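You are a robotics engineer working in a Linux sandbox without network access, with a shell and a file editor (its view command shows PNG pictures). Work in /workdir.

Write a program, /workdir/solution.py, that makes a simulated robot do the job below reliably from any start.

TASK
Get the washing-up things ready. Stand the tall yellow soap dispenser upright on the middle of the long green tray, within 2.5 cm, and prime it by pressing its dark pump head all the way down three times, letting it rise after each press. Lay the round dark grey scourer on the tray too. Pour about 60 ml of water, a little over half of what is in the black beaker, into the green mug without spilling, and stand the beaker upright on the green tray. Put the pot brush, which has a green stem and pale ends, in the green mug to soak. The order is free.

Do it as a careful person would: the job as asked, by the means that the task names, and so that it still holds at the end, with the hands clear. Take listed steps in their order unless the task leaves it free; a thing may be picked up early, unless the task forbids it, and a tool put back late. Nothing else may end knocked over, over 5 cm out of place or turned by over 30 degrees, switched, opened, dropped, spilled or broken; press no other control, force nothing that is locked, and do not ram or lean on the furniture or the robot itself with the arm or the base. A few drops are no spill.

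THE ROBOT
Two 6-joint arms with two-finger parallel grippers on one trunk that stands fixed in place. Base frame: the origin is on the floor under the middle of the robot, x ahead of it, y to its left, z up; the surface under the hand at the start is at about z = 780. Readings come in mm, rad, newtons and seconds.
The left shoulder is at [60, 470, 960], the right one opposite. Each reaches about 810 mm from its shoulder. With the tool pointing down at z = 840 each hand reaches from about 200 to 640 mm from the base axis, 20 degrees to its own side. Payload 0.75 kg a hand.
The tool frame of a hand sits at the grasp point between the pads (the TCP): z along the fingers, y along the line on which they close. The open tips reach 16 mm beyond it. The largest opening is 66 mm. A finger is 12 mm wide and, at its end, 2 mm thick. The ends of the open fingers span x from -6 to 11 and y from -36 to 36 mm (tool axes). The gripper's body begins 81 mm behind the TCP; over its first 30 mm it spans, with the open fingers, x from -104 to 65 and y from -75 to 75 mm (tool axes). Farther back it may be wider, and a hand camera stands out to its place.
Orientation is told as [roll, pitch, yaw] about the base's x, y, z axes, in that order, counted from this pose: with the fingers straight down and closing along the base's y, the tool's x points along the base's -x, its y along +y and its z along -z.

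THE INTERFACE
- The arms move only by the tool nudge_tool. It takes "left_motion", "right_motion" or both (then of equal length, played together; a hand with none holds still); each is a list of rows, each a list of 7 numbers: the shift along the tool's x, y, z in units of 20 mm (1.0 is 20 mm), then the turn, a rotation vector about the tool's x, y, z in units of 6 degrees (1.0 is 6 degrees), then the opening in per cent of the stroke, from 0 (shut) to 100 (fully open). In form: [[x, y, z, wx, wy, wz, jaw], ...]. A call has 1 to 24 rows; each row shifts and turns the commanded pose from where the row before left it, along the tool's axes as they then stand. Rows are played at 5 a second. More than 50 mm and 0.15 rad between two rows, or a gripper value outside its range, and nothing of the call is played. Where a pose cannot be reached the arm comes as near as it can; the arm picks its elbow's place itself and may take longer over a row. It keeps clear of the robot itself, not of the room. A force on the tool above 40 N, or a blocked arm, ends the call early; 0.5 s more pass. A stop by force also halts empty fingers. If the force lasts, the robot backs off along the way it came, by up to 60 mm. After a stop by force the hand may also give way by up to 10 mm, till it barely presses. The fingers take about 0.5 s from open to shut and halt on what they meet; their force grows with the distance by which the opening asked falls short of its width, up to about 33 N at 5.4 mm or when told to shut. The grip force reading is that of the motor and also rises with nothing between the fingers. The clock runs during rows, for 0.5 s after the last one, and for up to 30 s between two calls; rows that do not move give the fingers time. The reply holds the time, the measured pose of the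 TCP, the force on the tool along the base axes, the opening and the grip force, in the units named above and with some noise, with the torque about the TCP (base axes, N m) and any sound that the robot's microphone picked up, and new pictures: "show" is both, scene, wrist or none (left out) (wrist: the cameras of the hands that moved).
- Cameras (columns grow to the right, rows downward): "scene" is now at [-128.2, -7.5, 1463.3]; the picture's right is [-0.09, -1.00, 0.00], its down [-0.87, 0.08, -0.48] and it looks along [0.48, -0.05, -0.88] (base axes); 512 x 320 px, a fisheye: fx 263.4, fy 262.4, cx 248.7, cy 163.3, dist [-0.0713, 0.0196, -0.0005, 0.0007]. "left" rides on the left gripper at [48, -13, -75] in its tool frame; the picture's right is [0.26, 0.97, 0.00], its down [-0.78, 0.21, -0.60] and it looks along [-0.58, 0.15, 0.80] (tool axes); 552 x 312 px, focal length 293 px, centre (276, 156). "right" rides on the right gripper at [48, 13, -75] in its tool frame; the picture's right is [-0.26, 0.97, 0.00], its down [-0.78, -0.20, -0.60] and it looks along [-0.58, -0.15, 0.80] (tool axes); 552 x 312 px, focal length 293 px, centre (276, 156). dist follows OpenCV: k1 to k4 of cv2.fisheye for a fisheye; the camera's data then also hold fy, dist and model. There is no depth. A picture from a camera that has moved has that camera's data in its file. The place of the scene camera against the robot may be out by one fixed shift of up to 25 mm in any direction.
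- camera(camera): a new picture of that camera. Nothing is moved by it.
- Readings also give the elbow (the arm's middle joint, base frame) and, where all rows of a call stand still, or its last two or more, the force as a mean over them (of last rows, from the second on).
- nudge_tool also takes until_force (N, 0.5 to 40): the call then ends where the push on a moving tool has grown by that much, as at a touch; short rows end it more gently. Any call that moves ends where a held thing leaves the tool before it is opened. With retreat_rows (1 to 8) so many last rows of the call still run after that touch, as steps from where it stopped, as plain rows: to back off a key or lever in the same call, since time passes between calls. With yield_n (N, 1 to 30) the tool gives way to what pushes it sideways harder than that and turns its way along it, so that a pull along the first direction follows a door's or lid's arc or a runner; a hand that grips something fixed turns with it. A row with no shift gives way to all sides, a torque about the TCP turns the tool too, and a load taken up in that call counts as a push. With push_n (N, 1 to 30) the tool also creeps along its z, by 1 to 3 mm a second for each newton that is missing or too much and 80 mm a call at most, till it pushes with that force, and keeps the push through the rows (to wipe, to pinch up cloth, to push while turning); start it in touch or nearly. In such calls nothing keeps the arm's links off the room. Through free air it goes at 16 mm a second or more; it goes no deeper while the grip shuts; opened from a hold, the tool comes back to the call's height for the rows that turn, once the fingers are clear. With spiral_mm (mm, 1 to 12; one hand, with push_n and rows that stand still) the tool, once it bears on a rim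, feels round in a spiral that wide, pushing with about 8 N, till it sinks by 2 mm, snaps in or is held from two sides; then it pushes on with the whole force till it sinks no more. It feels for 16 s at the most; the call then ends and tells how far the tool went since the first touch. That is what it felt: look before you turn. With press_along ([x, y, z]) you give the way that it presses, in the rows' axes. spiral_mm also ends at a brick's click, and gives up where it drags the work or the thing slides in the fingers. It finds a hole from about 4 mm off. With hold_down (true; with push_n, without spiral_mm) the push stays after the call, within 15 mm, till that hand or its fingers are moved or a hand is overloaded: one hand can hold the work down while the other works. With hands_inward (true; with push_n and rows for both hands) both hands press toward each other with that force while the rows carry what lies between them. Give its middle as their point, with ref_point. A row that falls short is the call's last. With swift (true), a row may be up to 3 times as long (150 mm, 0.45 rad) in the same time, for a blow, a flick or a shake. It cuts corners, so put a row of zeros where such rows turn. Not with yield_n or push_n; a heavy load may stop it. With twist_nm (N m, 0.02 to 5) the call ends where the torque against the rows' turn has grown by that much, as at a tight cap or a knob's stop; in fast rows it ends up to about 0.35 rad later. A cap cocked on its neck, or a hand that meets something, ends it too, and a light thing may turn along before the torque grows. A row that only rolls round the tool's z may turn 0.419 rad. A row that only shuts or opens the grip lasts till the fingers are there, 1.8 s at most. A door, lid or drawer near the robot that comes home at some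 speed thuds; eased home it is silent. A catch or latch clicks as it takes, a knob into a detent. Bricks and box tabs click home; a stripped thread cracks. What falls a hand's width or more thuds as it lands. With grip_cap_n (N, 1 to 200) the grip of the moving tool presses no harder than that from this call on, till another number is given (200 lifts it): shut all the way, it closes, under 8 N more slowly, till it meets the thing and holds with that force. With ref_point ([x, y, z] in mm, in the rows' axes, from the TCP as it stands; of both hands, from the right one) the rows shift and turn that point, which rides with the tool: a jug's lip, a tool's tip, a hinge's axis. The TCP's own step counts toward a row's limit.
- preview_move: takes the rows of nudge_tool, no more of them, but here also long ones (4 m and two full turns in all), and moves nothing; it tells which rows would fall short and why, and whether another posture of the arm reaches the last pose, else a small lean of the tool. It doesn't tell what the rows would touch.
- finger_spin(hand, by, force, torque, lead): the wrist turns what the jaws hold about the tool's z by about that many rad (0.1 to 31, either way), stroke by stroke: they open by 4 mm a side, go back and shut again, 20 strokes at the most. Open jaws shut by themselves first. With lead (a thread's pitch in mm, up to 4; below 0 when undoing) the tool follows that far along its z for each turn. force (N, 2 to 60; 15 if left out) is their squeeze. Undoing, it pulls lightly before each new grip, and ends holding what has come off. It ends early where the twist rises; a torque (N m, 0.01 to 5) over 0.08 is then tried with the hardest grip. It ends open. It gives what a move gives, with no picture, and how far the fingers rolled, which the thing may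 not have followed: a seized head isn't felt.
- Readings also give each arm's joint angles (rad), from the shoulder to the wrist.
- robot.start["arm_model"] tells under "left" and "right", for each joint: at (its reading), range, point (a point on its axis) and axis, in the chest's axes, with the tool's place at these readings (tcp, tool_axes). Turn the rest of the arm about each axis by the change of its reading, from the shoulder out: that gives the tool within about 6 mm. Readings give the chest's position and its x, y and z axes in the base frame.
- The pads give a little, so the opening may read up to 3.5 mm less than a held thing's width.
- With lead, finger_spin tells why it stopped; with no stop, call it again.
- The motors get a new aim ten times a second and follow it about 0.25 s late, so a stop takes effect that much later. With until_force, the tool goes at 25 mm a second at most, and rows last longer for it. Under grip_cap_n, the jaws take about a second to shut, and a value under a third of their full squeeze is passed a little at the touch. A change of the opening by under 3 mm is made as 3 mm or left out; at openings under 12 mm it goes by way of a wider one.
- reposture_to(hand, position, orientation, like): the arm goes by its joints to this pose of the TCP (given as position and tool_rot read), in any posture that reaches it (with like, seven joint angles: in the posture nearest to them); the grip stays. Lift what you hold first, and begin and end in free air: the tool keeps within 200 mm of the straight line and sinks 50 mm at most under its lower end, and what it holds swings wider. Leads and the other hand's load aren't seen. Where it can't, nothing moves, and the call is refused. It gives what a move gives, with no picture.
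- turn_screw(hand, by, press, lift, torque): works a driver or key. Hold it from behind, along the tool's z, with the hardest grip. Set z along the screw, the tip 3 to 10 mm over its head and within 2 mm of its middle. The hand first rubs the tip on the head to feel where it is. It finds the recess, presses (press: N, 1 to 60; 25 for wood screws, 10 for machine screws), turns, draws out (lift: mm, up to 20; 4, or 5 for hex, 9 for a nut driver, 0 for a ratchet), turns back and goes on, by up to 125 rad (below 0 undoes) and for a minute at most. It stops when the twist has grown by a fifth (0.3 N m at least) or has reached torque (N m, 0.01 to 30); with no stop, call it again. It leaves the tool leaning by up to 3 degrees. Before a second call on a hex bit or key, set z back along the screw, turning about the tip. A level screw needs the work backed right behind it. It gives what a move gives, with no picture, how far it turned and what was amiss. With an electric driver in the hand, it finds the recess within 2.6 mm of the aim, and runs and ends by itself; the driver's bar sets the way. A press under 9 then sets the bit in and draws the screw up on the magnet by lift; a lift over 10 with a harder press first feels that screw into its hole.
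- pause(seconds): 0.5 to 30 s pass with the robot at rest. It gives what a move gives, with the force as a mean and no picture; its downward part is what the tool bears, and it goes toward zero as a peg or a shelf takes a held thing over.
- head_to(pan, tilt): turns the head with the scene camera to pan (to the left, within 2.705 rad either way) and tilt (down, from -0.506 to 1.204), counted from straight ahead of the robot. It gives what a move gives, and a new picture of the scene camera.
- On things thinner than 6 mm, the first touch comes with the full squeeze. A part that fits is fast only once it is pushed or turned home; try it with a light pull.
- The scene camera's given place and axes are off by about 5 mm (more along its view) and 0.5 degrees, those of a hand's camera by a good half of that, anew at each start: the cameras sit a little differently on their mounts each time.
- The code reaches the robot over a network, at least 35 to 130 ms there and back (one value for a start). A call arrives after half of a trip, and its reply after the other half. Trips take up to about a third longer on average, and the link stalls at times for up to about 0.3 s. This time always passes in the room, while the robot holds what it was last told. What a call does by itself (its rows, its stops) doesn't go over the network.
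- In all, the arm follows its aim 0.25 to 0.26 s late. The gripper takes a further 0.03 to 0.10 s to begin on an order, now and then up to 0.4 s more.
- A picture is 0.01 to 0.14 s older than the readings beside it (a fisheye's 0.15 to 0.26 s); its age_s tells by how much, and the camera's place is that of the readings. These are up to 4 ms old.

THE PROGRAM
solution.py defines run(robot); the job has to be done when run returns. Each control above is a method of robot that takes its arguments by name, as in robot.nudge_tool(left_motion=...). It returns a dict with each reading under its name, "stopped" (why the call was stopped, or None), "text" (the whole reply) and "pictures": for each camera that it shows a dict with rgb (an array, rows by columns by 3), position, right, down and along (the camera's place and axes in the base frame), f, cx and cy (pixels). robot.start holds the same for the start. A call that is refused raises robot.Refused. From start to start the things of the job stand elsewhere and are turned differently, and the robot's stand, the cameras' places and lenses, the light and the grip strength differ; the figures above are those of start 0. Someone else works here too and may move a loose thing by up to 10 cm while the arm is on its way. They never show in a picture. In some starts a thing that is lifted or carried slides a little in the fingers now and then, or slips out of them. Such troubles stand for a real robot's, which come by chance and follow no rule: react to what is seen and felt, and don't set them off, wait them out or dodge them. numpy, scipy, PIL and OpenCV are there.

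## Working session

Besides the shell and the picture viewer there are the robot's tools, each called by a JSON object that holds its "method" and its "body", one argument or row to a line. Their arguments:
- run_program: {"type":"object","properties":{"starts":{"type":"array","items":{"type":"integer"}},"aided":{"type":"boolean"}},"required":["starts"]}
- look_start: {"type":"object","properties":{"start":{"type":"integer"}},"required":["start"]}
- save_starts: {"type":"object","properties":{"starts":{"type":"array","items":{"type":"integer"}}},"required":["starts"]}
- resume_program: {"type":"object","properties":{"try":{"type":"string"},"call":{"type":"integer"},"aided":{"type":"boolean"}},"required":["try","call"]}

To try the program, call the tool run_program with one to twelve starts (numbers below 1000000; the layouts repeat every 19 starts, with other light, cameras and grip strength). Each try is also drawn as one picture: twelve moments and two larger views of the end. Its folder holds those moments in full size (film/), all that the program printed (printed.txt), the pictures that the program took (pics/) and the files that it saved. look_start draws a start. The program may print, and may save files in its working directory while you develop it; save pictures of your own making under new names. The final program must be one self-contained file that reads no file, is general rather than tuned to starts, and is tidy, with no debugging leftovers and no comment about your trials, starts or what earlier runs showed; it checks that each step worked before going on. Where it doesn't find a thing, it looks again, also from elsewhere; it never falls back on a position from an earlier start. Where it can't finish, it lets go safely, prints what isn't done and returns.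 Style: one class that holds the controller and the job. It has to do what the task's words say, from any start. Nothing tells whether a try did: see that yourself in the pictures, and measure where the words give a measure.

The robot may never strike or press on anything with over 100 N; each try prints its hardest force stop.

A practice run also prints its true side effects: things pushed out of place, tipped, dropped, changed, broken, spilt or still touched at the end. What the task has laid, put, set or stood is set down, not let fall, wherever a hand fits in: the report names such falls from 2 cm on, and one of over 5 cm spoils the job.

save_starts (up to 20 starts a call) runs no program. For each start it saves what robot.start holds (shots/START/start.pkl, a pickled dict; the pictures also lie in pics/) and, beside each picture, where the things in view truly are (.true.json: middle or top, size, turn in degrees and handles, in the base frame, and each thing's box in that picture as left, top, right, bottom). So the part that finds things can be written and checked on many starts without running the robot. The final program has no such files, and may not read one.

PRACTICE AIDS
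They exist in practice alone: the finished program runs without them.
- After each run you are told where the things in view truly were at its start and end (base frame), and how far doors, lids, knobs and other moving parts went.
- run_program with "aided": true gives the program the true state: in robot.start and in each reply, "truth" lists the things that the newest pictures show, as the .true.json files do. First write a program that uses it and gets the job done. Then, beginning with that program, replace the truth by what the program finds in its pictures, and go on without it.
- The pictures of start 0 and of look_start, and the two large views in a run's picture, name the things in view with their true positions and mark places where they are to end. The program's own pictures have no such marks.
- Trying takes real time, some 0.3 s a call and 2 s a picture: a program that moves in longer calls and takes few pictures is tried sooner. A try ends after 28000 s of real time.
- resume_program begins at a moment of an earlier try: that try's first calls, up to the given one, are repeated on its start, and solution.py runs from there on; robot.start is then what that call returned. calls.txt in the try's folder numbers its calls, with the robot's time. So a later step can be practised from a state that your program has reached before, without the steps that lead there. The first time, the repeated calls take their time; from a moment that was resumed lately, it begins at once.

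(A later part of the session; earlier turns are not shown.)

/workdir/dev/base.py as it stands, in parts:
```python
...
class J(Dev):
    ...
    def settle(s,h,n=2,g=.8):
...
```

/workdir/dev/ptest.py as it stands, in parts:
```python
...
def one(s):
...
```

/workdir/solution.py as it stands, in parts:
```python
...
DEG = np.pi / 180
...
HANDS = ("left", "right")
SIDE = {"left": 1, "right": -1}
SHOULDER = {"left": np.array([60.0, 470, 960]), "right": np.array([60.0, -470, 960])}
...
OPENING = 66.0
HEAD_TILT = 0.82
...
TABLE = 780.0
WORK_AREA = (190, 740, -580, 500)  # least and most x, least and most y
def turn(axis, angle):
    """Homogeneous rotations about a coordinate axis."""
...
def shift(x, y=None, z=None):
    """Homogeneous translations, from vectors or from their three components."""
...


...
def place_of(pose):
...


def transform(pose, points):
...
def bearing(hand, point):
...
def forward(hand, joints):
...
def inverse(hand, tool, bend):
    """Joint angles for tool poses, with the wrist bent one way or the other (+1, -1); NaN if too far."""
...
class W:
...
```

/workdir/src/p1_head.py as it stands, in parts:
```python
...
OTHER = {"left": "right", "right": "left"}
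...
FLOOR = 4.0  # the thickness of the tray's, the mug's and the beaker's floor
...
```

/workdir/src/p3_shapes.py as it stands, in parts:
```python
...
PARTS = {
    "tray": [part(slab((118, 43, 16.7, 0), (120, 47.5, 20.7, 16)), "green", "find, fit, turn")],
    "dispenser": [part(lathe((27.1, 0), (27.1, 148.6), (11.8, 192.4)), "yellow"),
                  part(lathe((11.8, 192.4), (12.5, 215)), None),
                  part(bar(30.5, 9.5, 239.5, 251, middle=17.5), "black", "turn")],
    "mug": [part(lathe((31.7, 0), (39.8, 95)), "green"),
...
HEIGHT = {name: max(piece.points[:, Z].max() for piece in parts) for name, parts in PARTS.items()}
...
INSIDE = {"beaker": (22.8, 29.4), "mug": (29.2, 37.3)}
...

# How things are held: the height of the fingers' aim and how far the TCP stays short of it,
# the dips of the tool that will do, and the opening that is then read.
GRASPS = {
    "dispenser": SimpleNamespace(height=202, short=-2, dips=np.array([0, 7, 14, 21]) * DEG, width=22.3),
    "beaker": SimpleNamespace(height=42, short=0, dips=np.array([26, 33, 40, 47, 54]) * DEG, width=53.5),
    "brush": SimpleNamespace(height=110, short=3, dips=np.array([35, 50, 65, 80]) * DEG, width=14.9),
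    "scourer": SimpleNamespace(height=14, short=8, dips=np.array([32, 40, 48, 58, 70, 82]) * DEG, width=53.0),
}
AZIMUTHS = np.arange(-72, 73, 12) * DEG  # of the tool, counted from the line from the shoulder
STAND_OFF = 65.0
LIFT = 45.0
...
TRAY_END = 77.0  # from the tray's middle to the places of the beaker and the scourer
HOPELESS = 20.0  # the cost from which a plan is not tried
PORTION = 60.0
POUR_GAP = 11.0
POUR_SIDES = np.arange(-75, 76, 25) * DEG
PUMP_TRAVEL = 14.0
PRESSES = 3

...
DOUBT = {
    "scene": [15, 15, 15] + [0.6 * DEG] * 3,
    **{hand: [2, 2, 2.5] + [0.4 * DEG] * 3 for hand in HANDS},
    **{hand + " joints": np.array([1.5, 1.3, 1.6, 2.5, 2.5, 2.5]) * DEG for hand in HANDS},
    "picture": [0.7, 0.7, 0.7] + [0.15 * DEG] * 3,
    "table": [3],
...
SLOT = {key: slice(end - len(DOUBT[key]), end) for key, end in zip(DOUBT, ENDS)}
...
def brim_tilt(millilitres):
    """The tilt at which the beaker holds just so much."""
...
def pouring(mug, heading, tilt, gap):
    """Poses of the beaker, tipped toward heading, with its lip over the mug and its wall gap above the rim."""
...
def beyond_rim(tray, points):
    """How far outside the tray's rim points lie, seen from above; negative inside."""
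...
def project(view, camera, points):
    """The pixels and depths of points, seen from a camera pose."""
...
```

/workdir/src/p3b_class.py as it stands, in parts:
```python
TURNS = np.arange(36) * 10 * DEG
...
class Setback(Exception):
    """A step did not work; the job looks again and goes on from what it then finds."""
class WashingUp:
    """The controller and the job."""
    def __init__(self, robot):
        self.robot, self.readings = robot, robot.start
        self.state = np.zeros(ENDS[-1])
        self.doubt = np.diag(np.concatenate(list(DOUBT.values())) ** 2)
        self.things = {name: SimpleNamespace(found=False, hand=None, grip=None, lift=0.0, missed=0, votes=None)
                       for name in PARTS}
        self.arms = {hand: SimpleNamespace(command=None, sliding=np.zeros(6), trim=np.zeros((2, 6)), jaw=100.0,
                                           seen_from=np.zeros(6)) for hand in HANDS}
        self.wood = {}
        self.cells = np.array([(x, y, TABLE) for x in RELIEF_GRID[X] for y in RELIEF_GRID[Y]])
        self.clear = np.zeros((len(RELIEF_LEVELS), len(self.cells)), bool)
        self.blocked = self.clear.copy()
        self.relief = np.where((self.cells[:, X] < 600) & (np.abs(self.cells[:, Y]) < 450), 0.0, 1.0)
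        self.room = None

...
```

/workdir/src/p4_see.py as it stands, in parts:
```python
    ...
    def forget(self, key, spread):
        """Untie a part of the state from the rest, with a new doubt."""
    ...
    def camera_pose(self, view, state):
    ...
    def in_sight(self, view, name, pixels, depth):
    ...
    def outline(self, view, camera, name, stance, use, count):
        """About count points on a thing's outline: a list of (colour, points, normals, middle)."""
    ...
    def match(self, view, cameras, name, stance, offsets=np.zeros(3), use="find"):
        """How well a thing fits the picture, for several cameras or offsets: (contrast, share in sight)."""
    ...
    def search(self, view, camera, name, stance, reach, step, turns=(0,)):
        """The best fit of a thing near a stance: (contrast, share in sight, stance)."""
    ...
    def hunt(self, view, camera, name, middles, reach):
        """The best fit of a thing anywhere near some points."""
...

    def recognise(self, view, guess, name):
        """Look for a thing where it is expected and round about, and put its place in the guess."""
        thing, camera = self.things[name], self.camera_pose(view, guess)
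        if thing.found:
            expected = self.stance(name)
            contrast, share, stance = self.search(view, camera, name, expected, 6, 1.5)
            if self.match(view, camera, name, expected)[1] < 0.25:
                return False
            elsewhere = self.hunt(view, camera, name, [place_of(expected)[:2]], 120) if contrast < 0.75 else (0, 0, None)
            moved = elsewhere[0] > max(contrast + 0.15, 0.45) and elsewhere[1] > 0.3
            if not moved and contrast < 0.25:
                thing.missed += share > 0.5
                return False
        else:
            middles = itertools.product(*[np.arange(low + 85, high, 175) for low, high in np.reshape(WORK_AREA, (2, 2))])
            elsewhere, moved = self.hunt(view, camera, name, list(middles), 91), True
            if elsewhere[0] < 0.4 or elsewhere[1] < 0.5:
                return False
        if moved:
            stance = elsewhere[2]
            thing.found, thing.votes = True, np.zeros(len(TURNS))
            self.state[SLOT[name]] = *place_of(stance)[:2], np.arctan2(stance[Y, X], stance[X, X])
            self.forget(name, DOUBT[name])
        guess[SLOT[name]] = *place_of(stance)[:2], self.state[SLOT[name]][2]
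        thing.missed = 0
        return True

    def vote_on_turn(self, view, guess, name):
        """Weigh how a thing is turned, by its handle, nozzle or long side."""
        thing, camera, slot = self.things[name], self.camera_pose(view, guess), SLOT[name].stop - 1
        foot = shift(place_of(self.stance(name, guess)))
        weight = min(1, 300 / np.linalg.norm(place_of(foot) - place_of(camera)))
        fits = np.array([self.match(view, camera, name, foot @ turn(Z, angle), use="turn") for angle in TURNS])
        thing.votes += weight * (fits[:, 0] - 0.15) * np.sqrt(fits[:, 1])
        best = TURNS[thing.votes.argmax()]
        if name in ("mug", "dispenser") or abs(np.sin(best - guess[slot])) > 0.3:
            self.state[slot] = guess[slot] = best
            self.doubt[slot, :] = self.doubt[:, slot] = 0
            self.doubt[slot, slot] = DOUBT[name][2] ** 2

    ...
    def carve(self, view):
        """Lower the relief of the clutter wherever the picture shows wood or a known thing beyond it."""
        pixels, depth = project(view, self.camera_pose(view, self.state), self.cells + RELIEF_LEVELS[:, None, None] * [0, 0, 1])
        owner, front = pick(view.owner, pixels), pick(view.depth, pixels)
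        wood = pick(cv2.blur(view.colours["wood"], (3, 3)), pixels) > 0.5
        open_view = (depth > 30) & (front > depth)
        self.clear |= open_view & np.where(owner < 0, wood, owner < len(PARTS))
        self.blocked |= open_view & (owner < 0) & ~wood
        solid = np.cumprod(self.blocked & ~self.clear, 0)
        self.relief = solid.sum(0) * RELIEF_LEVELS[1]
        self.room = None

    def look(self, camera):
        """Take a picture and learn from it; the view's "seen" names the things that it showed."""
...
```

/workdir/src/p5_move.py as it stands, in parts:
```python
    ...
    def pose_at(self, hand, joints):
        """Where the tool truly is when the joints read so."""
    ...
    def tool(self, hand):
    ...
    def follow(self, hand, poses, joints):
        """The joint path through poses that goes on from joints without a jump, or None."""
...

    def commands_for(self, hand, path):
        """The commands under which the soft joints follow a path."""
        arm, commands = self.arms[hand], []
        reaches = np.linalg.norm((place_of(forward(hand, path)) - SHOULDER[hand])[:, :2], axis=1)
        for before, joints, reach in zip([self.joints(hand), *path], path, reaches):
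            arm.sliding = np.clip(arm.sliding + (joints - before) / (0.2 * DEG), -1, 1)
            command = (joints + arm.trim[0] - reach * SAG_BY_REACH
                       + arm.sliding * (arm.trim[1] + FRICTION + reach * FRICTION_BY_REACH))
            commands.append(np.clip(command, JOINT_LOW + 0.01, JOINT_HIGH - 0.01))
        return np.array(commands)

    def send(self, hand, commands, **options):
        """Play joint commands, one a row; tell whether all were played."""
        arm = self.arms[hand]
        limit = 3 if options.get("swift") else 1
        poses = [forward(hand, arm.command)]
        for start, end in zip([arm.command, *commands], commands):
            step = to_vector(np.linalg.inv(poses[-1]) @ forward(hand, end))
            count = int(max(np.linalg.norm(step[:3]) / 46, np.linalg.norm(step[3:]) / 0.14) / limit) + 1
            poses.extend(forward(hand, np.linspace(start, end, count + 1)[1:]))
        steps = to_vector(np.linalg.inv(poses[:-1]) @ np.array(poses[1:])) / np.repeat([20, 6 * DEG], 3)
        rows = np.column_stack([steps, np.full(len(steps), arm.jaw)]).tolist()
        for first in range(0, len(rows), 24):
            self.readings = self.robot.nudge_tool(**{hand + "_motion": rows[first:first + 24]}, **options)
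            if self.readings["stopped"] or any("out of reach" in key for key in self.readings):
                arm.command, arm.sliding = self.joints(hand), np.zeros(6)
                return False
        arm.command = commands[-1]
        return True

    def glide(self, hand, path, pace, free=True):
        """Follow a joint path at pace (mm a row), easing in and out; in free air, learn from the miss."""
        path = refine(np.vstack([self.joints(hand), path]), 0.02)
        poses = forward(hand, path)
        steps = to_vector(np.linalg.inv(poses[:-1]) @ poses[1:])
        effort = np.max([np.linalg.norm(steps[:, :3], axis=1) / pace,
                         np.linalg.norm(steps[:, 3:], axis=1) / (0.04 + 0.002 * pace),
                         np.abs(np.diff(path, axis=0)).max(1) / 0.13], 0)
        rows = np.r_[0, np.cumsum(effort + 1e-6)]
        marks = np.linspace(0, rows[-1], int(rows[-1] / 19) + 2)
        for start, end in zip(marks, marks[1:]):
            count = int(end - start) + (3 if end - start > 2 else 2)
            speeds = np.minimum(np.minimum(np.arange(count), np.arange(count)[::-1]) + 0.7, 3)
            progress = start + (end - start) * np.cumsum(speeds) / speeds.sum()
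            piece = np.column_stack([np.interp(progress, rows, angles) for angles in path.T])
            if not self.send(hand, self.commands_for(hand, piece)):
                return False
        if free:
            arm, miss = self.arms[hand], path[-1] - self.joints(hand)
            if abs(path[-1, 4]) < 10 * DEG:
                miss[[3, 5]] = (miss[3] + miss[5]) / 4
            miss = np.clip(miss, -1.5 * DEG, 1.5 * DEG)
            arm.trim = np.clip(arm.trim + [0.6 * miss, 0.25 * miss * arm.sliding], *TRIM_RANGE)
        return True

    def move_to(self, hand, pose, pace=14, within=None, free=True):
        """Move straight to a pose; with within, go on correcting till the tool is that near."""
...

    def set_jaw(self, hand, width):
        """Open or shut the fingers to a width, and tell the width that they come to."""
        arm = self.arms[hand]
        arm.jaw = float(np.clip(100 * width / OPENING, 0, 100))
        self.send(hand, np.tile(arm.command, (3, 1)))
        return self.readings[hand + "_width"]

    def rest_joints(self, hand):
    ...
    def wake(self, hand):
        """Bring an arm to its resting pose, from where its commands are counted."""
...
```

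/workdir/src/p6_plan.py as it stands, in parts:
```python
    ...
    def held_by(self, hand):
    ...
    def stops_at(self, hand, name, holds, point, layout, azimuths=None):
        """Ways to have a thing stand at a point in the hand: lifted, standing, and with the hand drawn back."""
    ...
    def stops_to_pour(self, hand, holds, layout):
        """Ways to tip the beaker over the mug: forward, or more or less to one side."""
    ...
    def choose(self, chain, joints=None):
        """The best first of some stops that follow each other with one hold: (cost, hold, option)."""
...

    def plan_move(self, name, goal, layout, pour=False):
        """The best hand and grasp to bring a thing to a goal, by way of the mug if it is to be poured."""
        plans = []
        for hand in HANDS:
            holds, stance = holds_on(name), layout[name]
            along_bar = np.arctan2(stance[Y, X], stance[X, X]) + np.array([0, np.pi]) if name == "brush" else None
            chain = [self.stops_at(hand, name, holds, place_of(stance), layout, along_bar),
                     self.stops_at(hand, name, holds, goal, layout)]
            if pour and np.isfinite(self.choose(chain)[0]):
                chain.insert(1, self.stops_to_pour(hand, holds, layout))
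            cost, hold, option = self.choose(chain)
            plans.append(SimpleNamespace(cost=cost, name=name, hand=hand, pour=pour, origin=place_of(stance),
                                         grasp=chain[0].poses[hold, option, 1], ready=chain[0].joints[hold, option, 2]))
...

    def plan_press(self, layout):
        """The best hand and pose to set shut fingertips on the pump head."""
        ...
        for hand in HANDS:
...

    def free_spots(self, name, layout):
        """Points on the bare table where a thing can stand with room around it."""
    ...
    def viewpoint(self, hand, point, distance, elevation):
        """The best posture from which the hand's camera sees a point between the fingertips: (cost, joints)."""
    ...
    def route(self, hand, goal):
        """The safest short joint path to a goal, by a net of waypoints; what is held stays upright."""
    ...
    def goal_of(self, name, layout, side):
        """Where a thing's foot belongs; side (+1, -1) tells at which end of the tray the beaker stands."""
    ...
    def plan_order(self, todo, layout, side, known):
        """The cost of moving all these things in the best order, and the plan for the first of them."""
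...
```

```bash
cd /workdir; python - <<'E'
p='src/p3_shapes.py'; s=open(p).read()
i=s.index('# How things are held'); j=s.index('AZIMUTHS =')
s=s[:i]+'''# How things are held: the height of the fingers' aim and how far the TCP stays short of it,
# the dips of the tool that will do, the opening that is read in the hold, and that for letting go.
GRASPS = {
    "dispenser": SimpleNamespace(height=202, short=-2, dips=np.array([3, 9, 15, 21]) * DEG, width=22.3, free=66),
    "beaker": SimpleNamespace(height=42, short=0, dips=np.array([26, 33, 40, 47, 54]) * DEG, width=53.5, free=66),
    "brush": SimpleNamespace(height=110, short=3, dips=np.array([35, 50, 65, 80]) * DEG, width=14.9, free=40),
    "scourer": SimpleNamespace(height=14, short=8, dips=np.array([32, 40, 48, 58, 70, 82]) * DEG, width=53, free=63),
}
'''+s[j:]
s=s.replace('POUR_GAP = 11.0\n','POUR_GAP = 11.0\nPOUR_LEAD = 6 * DEG  # how far a brisk pour tips beyond the tilt that would leave the rest in the beaker\n')
open(p,'w').write(s)

p='src/p3b_class.py'; s=open(p).read()
s=s.replace('''        self.room = None
''','''        self.room = None
        self.in_mug, self.gauged, self.pours, self.presses = 0.0, True, 0, 0
''',1)
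s=s.replace(', missed=0, votes=None',', votes=None')
open(p,'w').write(s)

p='src/p4_see.py'; s=open(p).read()
i=s.index('    def recognise'); j=s.index('    def vote_on_turn')
s=s[:i]+'''    def settle(self, name, stance, spread):
        """Note that a thing now stands about there."""
        thing = self.things[name]
        yaw = np.arctan2(stance[Y, X], stance[X, X])
        thing.votes = 0.25 * np.cos(TURNS - yaw) ** 9 * thing.found
        thing.found, thing.hand, thing.lift = True, None, 0.0
        for base in {"tray": (), "brush": ("tray", "mug")}.get(name, ("tray",)):
            if self.things[base].found and self.rests_on(base, place_of(stance), 0):
                thing.lift = FLOOR
        self.state[SLOT[name]] = *place_of(stance)[:2], yaw
        self.forget(name, [spread, spread, DOUBT[name][2]])

    def rests_on(self, base, point, margin):
        if base == "tray":
            return beyond_rim(self.stance(base), point[None])[0] < -margin
        return np.linalg.norm((point - place_of(self.stance(base)))[:2]) < INSIDE[base][0] - margin

    def recognise(self, view, guess, name):
        """Look for a thing where it is expected and round about, and put its place in the guess."""
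        camera = self.camera_pose(view, guess)
        if self.things[name].found:
            expected = self.stance(name)
            if self.match(view, camera, name, expected)[1] < 0.25:
                return False
            contrast, _, stance = self.search(view, camera, name, expected, 7.5, 1.5)
            if contrast < 0.8:
                better, share, elsewhere = self.hunt(view, camera, name, [place_of(expected)[:2]], 120)
                if better > max(contrast + 0.2, 0.5) and share > 0.4:
                    contrast, stance = better, elsewhere
                    self.settle(name, stance, 20)
            if contrast < 0.3:
                return False
        else:
            middles = itertools.product(*[np.arange(low + 85, high, 175) for low, high in np.reshape(WORK_AREA, (2, 2))])
            contrast, share, stance = self.hunt(view, camera, name, list(middles), 91)
            if contrast < 0.5 or share < 0.5:
                return False
            self.settle(name, stance, 40)
        guess[SLOT[name]] = *place_of(stance)[:2], self.state[SLOT[name]][2]
        return True

'''+s[j:]
open(p,'w').write(s)

p='src/p5_move.py'; s=open(p).read()
s=s.replace('''    def commands_for(self, hand, path):
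        """The commands under which the soft joints follow a path."""
        arm, commands = self.arms[hand], []
        reaches = np.linalg.norm((place_of(forward(hand, path)) - SHOULDER[hand])[:, :2], axis=1)
        for before, joints, reach in zip([self.joints(hand), *path], path, reaches):''','''    def commands_for(self, hand, start, path):
        """The commands under which the soft joints follow a path."""
        arm, commands = self.arms[hand], []
        reaches = np.linalg.norm((place_of(forward(hand, path)) - SHOULDER[hand])[:, :2], axis=1)
        for before, joints, reach in zip([start, *path], path, reaches):''')
s=s.replace('self.commands_for(hand, piece)','self.commands_for(hand, self.joints(hand), piece)')
s=s.replace('''        arm.command = commands[-1]
        return True
''','''        arm.command = commands[-1]
        if abs(arm.command[3] - self.joints(hand)[3]) > 2:
            arm.command = inverse(hand, poses[-1], np.sign(self.joints(hand)[4]))
            return False
        return True
''')
s=s.replace('''    def set_jaw''','''    def sink(self, hand, step, reach):
        """Lower the aim step by step; after each, yield how far the tool has sunk, lags, and just went."""
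        start, aim, sunk = self.tool(hand), self.joints(hand), 0.0
        for depth in np.arange(step, reach, step):
            path = self.follow(hand, shift(0, 0, [-depth]) @ start, aim)
            if path is None or not self.send(hand, self.commands_for(hand, aim, path)):
                return
            aim, before, sunk = path[-1], sunk, place_of(start - self.tool(hand))[Z]
            yield sunk, depth - sunk, sunk - before

    def set_jaw''')
open(p,'w').write(s)

p='src/p6_plan.py'; s=open(p).read()
s=s.replace('def plan_move(self, name, goal, layout, pour=False):','def plan_move(self, name, goal, layout, pour, hands=HANDS):').replace('''        plans = []
        for hand in HANDS:''','''        plans = []
        for hand in hands:''')
s=s.replace('def plan_press(self, layout):','def plan_press(self, layout, hands=HANDS):').replace('''        for hand in HANDS:
            azimuths = bearing(hand, head)''','''        for hand in hands:
            azimuths = bearing(hand, head)''')
s+='''
    def plan_relay(self, name, goal, layout, pour):
        """A spot from which a thing can go on to a goal that is too far for one move: (plan, spot)."""
        spots = self.free_spots(name, layout)
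        spots = spots[np.argsort(np.linalg.norm(spots[:, :2] - [430, 0], axis=1))[:14]]
        ways = [(self.plan_move(name, spot, layout, pour and early),
                 self.plan_move(name, goal, {**layout, name: shift(spot)}, pour and not early), spot)
                for spot in spots for early in {pour, False}]
        ways = [way for way in ways if max(way[0].cost, way[1].cost) < HOPELESS]
        if not ways:
            raise Setback(f"there is no way to move the {name}")
        return min(ways, key=lambda way: way[0].cost + way[1].cost)[::2]
'''
open(p,'w').write(s)
E
cat > src/p7_job.py <<'E'

    # Handling

    def check_hold(self, hand):
        """Make sure that the fingers still hold what they held."""
        name = self.held_by(hand)
        if name and self.readings[hand + "_width"] < 0.5 * GRASPS[name].width:
            self.settle(name, self.stance(name), 40)
            raise Setback(f"the {name} has slipped from the fingers")

    def travel(self, hand, goal):
        """Go to a posture by the safest route."""
        for _ in range(3):
            arrived = self.glide(hand, self.route(hand, goal), 18 if self.held_by(hand) else 32)
            self.check_hold(hand)
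            if arrived:
                return
        raise Setback(f"the {hand} arm is held up")

    def park(self, hand):
        if np.abs(self.joints(hand) - self.rest_joints(hand)).max() > 0.15:
            self.travel(hand, self.rest_joints(hand))
        if self.arms[hand].jaw < 100:
            self.set_jaw(hand, OPENING)

    def inspect(self, hands, point, distance):
        """Look at a point with the hand that has the better view of it."""
        (cost, joints), hand = min(((self.viewpoint(hand, point, distance, 60 * DEG), hand) for hand in hands),
                                   key=lambda choice: choice[0][0])
        if cost > HOPELESS:
            raise Setback("there is no place to look from")
        self.travel(hand, joints)
        return self.look(hand)

    def middle_of(self, name):
        return place_of(self.stance(name)) + [0, 0, HEIGHT[name] / 2]

    def confirm(self, name, busy):
        """See where a thing is now, if need be with the hand that is not busy."""
        if name not in self.look("scene").seen:
            seen = self.inspect([OTHER[busy]], self.middle_of(name), 380).seen
            self.park(OTHER[busy])
            if name not in seen:
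                raise Setback(f"the {name} is not to be seen")

    def pick_up(self, plan):
        hand, name = plan.hand, plan.name
        self.travel(hand, plan.ready)
        seen = self.look("scene").seen + self.look(hand).seen
        moved = place_of(self.stance(name)) - plan.origin
        if name not in seen or np.linalg.norm(moved) > 15:
            raise Setback(f"the {name} is no longer where it was")
        grasp = shift(moved) @ plan.grasp
        self.move_to(hand, grasp @ shift(0, 0, -32), pace=10, within=1.5)
        self.move_to(hand, grasp, pace=7, within=3)
        if abs(self.set_jaw(hand, 0) - GRASPS[name].width) > 6:
            self.set_jaw(hand, OPENING)
            self.move_to(hand, grasp @ shift(0, 0, -STAND_OFF), pace=10)
            raise Setback(f"the {name} is not between the fingers")
        grip = np.linalg.inv(self.tool(hand)) @ self.stance(name)
        off_centre = transform(grip, np.array([[0, 0, GRASPS[name].height]]))[0, Y]
        self.things[name].hand, self.things[name].grip = hand, shift(0, -off_centre, 0) @ grip
        self.move_to(hand, shift(0, 0, LIFT) @ self.tool(hand), pace=9, free=False)
        self.check_hold(hand)

    def hold_of(self, hand):
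        """The tool's pose on what it holds, in a frame at the foot whose x is the tool's azimuth."""
        hold = np.linalg.inv(self.things[self.held_by(hand)].grip)
        return turn(Z, np.arctan2(hold[X, Y], hold[Y, Y])) @ hold

    def hover(self, hand, base, stops_for):
        """Carry what is held to the best of some stops, again if the base has been moved: (stops, option)."""
        for _ in range(3):
            stops, before = stops_for(), place_of(self.stance(base))
            cost, _, option = self.choose([stops], self.joints(hand))
            if cost > HOPELESS:
                raise Setback(f"the {hand} hand cannot get to the {base}")
            self.travel(hand, stops.joints[0, option, 0])
            self.confirm(base, hand)
            if np.linalg.norm(place_of(self.stance(base)) - before) < 8:
                return stops, option
        raise Setback(f"the {base} does not stay in its place")

    def put_down(self, hand, goal):
        """Carry what is held to goal(), lower it till it stands, and let go."""
        name = self.held_by(hand)
        stops, option = self.hover(hand, "mug" if name == "brush" else "tray", lambda: self.stops_at(
            hand, name, self.hold_of(hand)[None], goal(), self.layout()))
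        above, standing = stops.poses[0, option, :2]
        correction = shift(goal() - place_of(standing @ self.things[name].grip))
        self.move_to(hand, correction @ above, within=2)
        self.move_to(hand, shift(0, 0, 28) @ correction @ standing, pace=8, free=False)
        self.check_hold(hand)
        height = place_of(self.stance(name))[Z] - goal()[Z]
        commands, stalls = [self.arms[hand].command], 0
        for sunk, lag, went in self.sink(hand, 4, height + 32):
            commands.append(self.arms[hand].command)
            stalls = stalls + 1 if went < 1.6 else 0
            if stalls >= 2 and lag > 8:
                break
        else:
            self.check_hold(hand)
            raise Setback(f"the {name} has not come to stand")
        self.send(hand, commands[-3:-2])
        self.let_go(hand)

    def let_go(self, hand):
        name = self.held_by(hand)
        self.settle(name, self.stance(name), 4)
        self.set_jaw(hand, GRASPS[name].free)
        self.move_to(hand, self.tool(hand) @ shift(0, 0, -STAND_OFF), pace=9, free=False)

    def pour(self, hand, in_beaker):
        """Tip the held beaker over the mug, briskly so that the water does not cling, and right it again."""
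        stops, option = self.hover(hand, "mug", lambda: self.stops_to_pour(hand, self.hold_of(hand)[None], self.layout()))
        mug, hold = place_of(self.stance("mug")), turn(Z, -stops.sides[option]) @ self.hold_of(hand)

        def path(tilts, gap=POUR_GAP):
            joints = self.follow(hand, pouring(mug, stops.headings[option], tilts, gap) @ hold, self.joints(hand))
            if joints is None:
                raise Setback("the beaker cannot be tipped here")
            return joints

        low = brim_tilt(in_beaker) - 9 * DEG
        high = brim_tilt(in_beaker - PORTION + self.in_mug) + POUR_LEAD
        self.glide(hand, path(np.linspace(0, low, 10)), 9)
        self.move_to(hand, pouring(mug, stops.headings[option], low, POUR_GAP) @ hold, pace=8, within=2)
        self.check_hold(hand)
        down = np.r_[np.arange(high, low, -4 * DEG)[::-1], [high] * 3]
        up = np.arange(high - 7 * DEG, low - 7 * DEG, -7 * DEG)
        brisk = path(np.r_[down, up], POUR_GAP + np.r_[0 * down, 0 * up + 6])
        self.pours, self.in_mug, self.gauged = self.pours + 1, PORTION, False
        self.send(hand, self.commands_for(hand, self.joints(hand), brisk), swift=True)
        self.glide(hand, path(np.linspace(low - 8 * DEG, 0, 8), POUR_GAP + 6), 12)
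        self.check_hold(hand)

    def bring(self, plan, goal):
        """Move a thing to goal(), and pour from it on the way if that is the plan."""
        hand, name = plan.hand, plan.name
        self.inspect([hand], goal() + [0, 0, 30], 360)
        view = self.inspect([hand], self.middle_of(name), 270)
        in_beaker = self.water_in(view, name) if plan.pour else 0
        plan = self.plan_move(name, goal(), self.layout(), plan.pour, [hand])
        if plan.cost > HOPELESS or in_beaker is None:
            raise Setback(f"the {name} cannot be taken as planned")
        self.pick_up(plan)
        if plan.pour:
            self.pour(hand, in_beaker)
        self.put_down(hand, goal)

    def press(self, hand, touch):
        """Press the pump head down till it stops, and let it rise."""
        self.move_to(hand, shift(0, 0, 14) @ touch, pace=8, within=2)
        height, bottomed = place_of(self.tool(hand) - touch)[Z], False
        for sunk, lag, went in self.sink(hand, 8, 120):
            bottomed = lag > 40 and went < 1.2
            if bottomed or sunk - height > PUMP_TRAVEL + 14:
                break
        depth = place_of(touch - self.tool(hand))[Z]
        self.move_to(hand, shift(0, 0, 28) @ touch, pace=8, free=False)
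        if not bottomed or depth < PUMP_TRAVEL / 2:
            raise Setback("the pump head has not gone down")
        self.presses += 1

    def prime(self):
        hand = self.plan_press(self.layout()).hand
        self.inspect([hand], self.middle_of("dispenser"), 330)
        plan = self.plan_press(self.layout(), [hand])
        if plan.cost > HOPELESS:
            raise Setback("the pump head is out of reach")
        self.set_jaw(hand, 0)
        self.travel(hand, plan.ready)
        self.confirm("dispenser", hand)
        moved = place_of(self.stance("dispenser")) - plan.origin
        if np.linalg.norm(moved) > 10:
            raise Setback("the dispenser is no longer where it was")
        while self.presses < PRESSES:
            self.press(hand, shift(moved) @ plan.touch)

    # The job

    def must_pour(self):
        return self.in_mug < PORTION - 12 and self.pours < 3 and not self.in_place("brush")

    def in_place(self, name):
        base = "mug" if name == "brush" else "tray"
        if not {name, base} <= set(self.standing()):
            return False
        point = place_of(self.stance(name))
        if name == "dispenser":
            return np.linalg.norm((point - place_of(self.stance(base)))[:2]) < 18
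        return self.rests_on(base, point, 8 if name == "brush" else 24)

    def undone(self):
        jobs = [f"the {name} is not in its place" for name in GRASPS if not self.in_place(name)]
        if abs(self.in_mug - PORTION) > 12:
            jobs.append(f"the mug holds about {self.in_mug:.0f} ml")
        if self.presses < PRESSES:
            jobs.append(f"the pump has been pressed {self.presses} times")
        return jobs

    def seek(self, name):
        """Look for a thing with the hands' cameras: where it was, and then all over the table."""
        thing = self.things[name]
        points = [self.middle_of(name)] * thing.found + [np.array([440, y, TABLE]) for y in (0, 250, -250)]
        for number, point in enumerate(points):
            view = self.inspect(HANDS, point, 450 if number else 330)
            self.park(view.camera)
            if name in view.seen:
                return
            thing.found = False

    def take_stock(self):
        """With both arms out of the way, see where everything is and how much water the mug holds."""
        seen = self.look("scene").seen
        for name in PARTS:
            if name not in seen:
                self.seek(name)
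        if not self.gauged and self.things["mug"].found:
            view = self.inspect(HANDS, self.middle_of("mug"), 240)
            self.park(view.camera)
            water = self.water_in(view, "mug")
            self.in_mug, self.gauged = self.in_mug if water is None else water, True

    def next_step(self):
        """Do the next piece of the job; tell whether there was one."""
        layout = self.layout()
        if "tray" not in layout:
            raise Setback("the tray is not to be seen")
        todo = frozenset(name for name in GRASPS if name in layout and (name != "brush" or "mug" in layout)
                         and (not self.in_place(name) or name == "beaker" and self.must_pour()))
        if not todo:
            if self.presses >= PRESSES or not self.in_place("dispenser"):
                return False
            self.prime()
            return True
        taken = [side for side in (1, -1) for name in {"beaker", "scourer"} & set(layout) if self.in_place(name)
                 and np.linalg.norm(place_of(layout[name]) - self.goal_of(name, layout, side)) < TRAY_END]
        (_, plan), side = min(((self.plan_order(todo, layout, side, {}), side) for side in taken[:1] or (1, -1)),
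                              key=lambda choice: choice[0][0])
        if plan.cost < HOPELESS:
            self.bring(plan, lambda: self.goal_of(plan.name, self.layout(), side))
        else:
            first, spot = self.plan_relay(plan.name, self.goal_of(plan.name, layout, side), layout, plan.pour)
            self.bring(first, lambda: spot)
        return True

    def clear_hands(self):
        """Stand whatever is held on a free spot, and bring both arms to rest."""
        for hand in HANDS:
            name = self.held_by(hand)
            if name:
                layout = self.layout()
                spots = self.free_spots(name, layout)
                costs = [self.choose([self.stops_at(hand, name, self.hold_of(hand)[None], spot, layout)], self.joints(hand))[0]
                         + np.linalg.norm(spot - place_of(self.stance(name))) / 200 for spot in spots]
                self.put_down(hand, lambda: spots[np.argmin(costs)])
            self.park(hand)

    def get_ready(self):
        """Rest the arms, turn the head to the table, and let all three cameras see it."""
        for hand in HANDS:
            self.wake(hand)
        self.readings = self.robot.head_to(pan=0.0, tilt=HEAD_TILT)
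        self.look("scene")
        for hand in HANDS:
            self.inspect([hand], np.array([460, 70 * SIDE[hand], TABLE + 20]), 470)
            self.park(hand)

    def run(self):
        self.get_ready()
        for _ in range(MOST_ROUNDS):
            try:
                self.clear_hands()
                self.take_stock()
                if not self.next_step():
                    break
            except Setback as setback:
                print(f"Trying again: {setback}.")
        print("Not done: " + "; ".join(self.undone()) + "." if self.undone() else "All is done.")


def run(robot):
    WashingUp(robot).run()
E
sed -i 's/^PRESSES = 3/PRESSES = 3\nMOST_ROUNDS = 16/' src/p3_shapes.py
cat > dev/hlog.py <<'E'


# ---- development wrapper (logs, pictures); not part of the final program
import pickle, time, traceback, os
np.set_printoptions(precision=1, suppress=True, linewidth=220)
TN={'soap dispenser':'dispenser','sponge tray':'tray','tea mug':'mug','beaker':'beaker','pot brush':'brush','steel scourer':'scourer','soap pump':'pump'}
class Spy:
    def __init__(s,robot): s.r=robot; s.start=robot.start; s.Refused=robot.Refused; s.calls=[]; s.truth={}; s.n=0; s.see(robot.start)
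    def see(s,rep):
        for t in rep.get('truth',[]):
            if t['name'] in TN: s.truth[TN[t['name']]]=t
    def __getattr__(s,k):
        def f(**kw):
            rep=getattr(s.r,k)(**kw); s.n+=1; s.see(rep); s.last=rep
            s.calls.append((k,kw,{a:b for a,b in rep.items() if a not in('pictures',)}))
            if rep.get('stopped') or any('out of reach' in a for a in rep): LOG('  STOP',rep.get('stopped'),[a for a in rep if 'out of reach' in a]); NOTE.append(f"stop@{s.n}:{str(rep.get('stopped'))[:60]}")
            snd=[l for l in rep.get('text','').split('\n') if 'sound' in l or 'heard' in l]
            if snd: LOG('  SOUND',snd); NOTE.append(f'sound@{s.n}')
            return rep
        return f
LINES=[]; NOTE=[]; W=[None]
def LOG(*a): LINES.append(f'{W[0].robot.n:3d} '+' '.join(f'{x:.1f}' if isinstance(x,float) else str(x) for x in a))
def tpos(t,n):
    c=np.array(t['centre'][:2],float); y=t['yaw']*DEG
    return c-15*np.array([np.cos(y),np.sin(y)])*(n=='mug')
def overlay(w,view):
    im=np.uint8(255*(view.rgb[...,::-1]/255)**.75).copy(); cam=w.camera_pose(view,w.state)
    e=np.uint8(view.owner==6); im[(e-cv2.erode(e,None))>0]=(0,0,255)
    for n in w.things:
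        if not w.things[n].found: continue
        for use in('find','turn'):
            for col,P,N,m in w.outline(view,cam,n,w.stance(n),use,70):
                u,d=project(view,cam,P)
                for p,v in zip(u,w.in_sight(view,n,u,d)):
                    if v: im[int(p[1]+.5),int(p[0]+.5)]=(255,255,0) if n in view.seen else (255,0,255)
    return im
class Dev(WashingUp):
    def look(s,camera):
        before={n:place_of(s.stance(n)) for n in s.standing()}
        v=super().look(camera); cam=s.camera_pose(v,s.state); T=s.robot.truth
        sc=' '.join('%s%s%.2f/%.1f'%(n[:3],' ' if n in v.seen else '!',*m) for n in s.standing() for m in [s.match(v,cam,n,s.stance(n))] if m[1]>.2)
        mv=[f'{n} {place_of(s.stance(n))-before[n]}' for n in before if np.linalg.norm(place_of(s.stance(n))-before[n])>9]
        err=''
        if all(n in T for n in PARTS) and all(s.things[n].found for n in PARTS):
            E={n:place_of(s.stance(n))[:2]-tpos(T[n],n) for n in PARTS}; m=np.median(list(E.values()),0); err=' | '+' '.join(f'{n[:3]}{e-m}' for n,e in E.items() if np.linalg.norm(e-m)>4 or s.things[n].hand)
        LOG('look',camera,sc,err,*(['MOVED',mv] if mv else []))
        os.makedirs('ov',exist_ok=True); cv2.imwrite(f'ov/{s.robot.n:03d}_{camera}.jpg',overlay(s,v),[1,92])
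        s.pics.append((s.robot.n,camera,s.robot.last,s.readings,s.state.copy(),s.doubt.copy(),{n:dict(vars(t)) for n,t in s.things.items()}))
        return v
    def water_in(s,v,n):
        r=super().water_in(v,n); LOG('water',n,r); NOTE.append(f'{n} {r and round(r,1)}ml'); return r
    def glide(s,hand,path,pace,free=True):
        r=super().glide(hand,path,pace,free); m=place_of(s.tool(hand)-s.pose_at(hand,path[-1]))
        LOG(' glide',hand[0],len(path),'at',place_of(s.tool(hand)).round(),'miss',m,'q',(s.joints(hand)/DEG).round(),'w',s.readings[hand+'_width']); return r
    def sink(s,hand,step,reach):
        p=place_of(s.tool(hand)); o=[]
        try:
            for x in super().sink(hand,step,reach): o.append(round(float(x[2]),1)); yield x
        finally: LOG(' sink',o,'drift',place_of(s.tool(hand))-p,'z',float(place_of(s.stance(s.held_by(hand)))[2]-TABLE-s.state[SLOT['table']][0]) if s.held_by(hand) else '','F',s.readings[hand+'_force'])
    def set_jaw(s,hand,w):
        r=super().set_jaw(hand,w); LOG(' jaw',hand[0],w,r); return r
def wrap(k):
    def f(s,*a):
        d=[(f'{x.name if hasattr(x,"name") else ""} {x.hand} cost {x.cost:.1f} dip {np.arcsin(-x.grasp[2,2])/DEG:.0f}' if isinstance(x,SimpleNamespace) else x) for x in a if isinstance(x,(str,float,SimpleNamespace))]
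        LOG(k.upper(),*d)
        if k=='bring': NOTE.append(a[0].name[:3]+a[0].hand[0].upper())
        try: return getattr(WashingUp,k)(s,*a)
        except Setback as e: LOG('SETBACK in',k,e); raise
    setattr(Dev,k,f)
for k in('bring','pick_up','put_down','pour','press','prime','seek','confirm','let_go','take_stock'): wrap(k)
def run(robot):
    w=W[0]=Dev(Spy(robot)); w.pics=[]; t0=time.process_time()
    try: w.run()
    except Exception: LOG(traceback.format_exc()); print(traceback.format_exc()[-600:])
    finally:
        print(*NOTE,f'calls {w.robot.n} t {w.readings["t"]:.0f} cpu {time.process_time()-t0:.0f}')
        open('log.txt','w').write('\n'.join(LINES)+'\n'); pickle.dump((w.robot.calls,w.pics),open('log.pkl','wb'))
E
cat > dev/build.sh <<'E'
#!/bin/bash
# build.sh [harness files...]  -> solution.py
cd /workdir; cat src/p*.py "$@" > solution.py; python -m py_compile solution.py && wc -l solution.py
E
chmod +x dev/build.sh; dev/build.sh dev/hlog.py; python -m pyflakes solution.py 2>&1 | head
python - <<'E'
import pickle
S=[pickle.load(open(f'/workdir/shots/{s}/start.pkl','rb')) for s in range(59)]
print(min(s[h+'_position'][2] for s in S for h in('left','right')), {s['left_width'] for s in S})
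E
```

```text
1450 solution.py
python3.13: No module named pyflakes
1157.5 {65.9, 66.0, 66.1}
```

{"method": "run_program", "body": {
  "starts": [0],
  "aided": true
}}

```text
start 0: the program ran to its end; ended at 298 s after 200 calls; force stops 0; side effects: none; picture: runs/017_start0/film.png
truly, at the start (base frame, mm): soap dispenser middle [476.0, 229.0, 887.0], turned 54.0 degrees; sponge tray middle [587.0, 39.0, 788.0], turned -96.0 degrees; soap pump middle [490.0, 219.0, 1024.0], slid to -0.0 (shut 0.0, open 14.0); steel scourer middle [471.0, -138.0, 793.0], turned 129.0 degrees; beaker middle [431.0, 49.0, 823.0], turned -144.0 degrees; tea mug middle [306.0, -39.0, 828.0], turned 158.0 degrees; pot brush middle [238.0, -229.0, 839.0], turned -111.0 degrees; small pot middle [350.0, -750.0, 818.0], turned -90.0 degrees
truly, at the end (base frame, mm): soap dispenser middle [593.0, 34.0, 891.0], turned 45.0 degrees; sponge tray middle [588.0, 39.0, 788.0], turned -96.0 degrees; soap pump middle [605.0, 22.0, 1028.0], slid to -0.0 (shut 0.0, open 14.0); steel scourer middle [586.0, -39.0, 797.0], turned 104.0 degrees; beaker middle [594.0, 112.0, 827.0], turned -118.0 degrees; tea mug middle [306.0, -39.0, 828.0], turned 158.0 degrees; pot brush middle [321.0, -45.0, 843.0], turned -121.0 degrees; water jug middle [350.0, 510.0, 845.0], turned -90.0 degrees
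truly, parts that move: soap pump slides from 0 (shut) to 14 (open) mm: -0 at the start, -0 to 14 on the way, -0 at the end; table stove knob turns from 0 (shut) to 150 (open) degrees: 0 at the start, 0 to 0 on the way, 0 at the end; cartridge lock lever slides from 0 (shut) to 28 (open) mm: 27.7 at the start, 27.7 to 27.7 on the way, 27.7 at the end; cartridge cover turns from 0 (shut) to 115 (open) degrees: -0 at the start, -0 to -0 on the way, -0 at the end; sesame mill crank turns from 0 (shut) to 360 (open) degrees: -0 at the start, -0 to -0 on the way, -0 at the end; rice cooker cook key slides from 0 (shut) to 2 (open) mm: -0 at the start, -0 to -0 on the way, -0 at the end; rice cooker lid turns from 0 (shut) to 100 (open) degrees: -0 at the start, -0 to -0 on the way, -0 at the end
All is done.
scoR disL beaL beaker 112.1ml mug 56.7ml bruR calls 200 t 298 cpu 19
```

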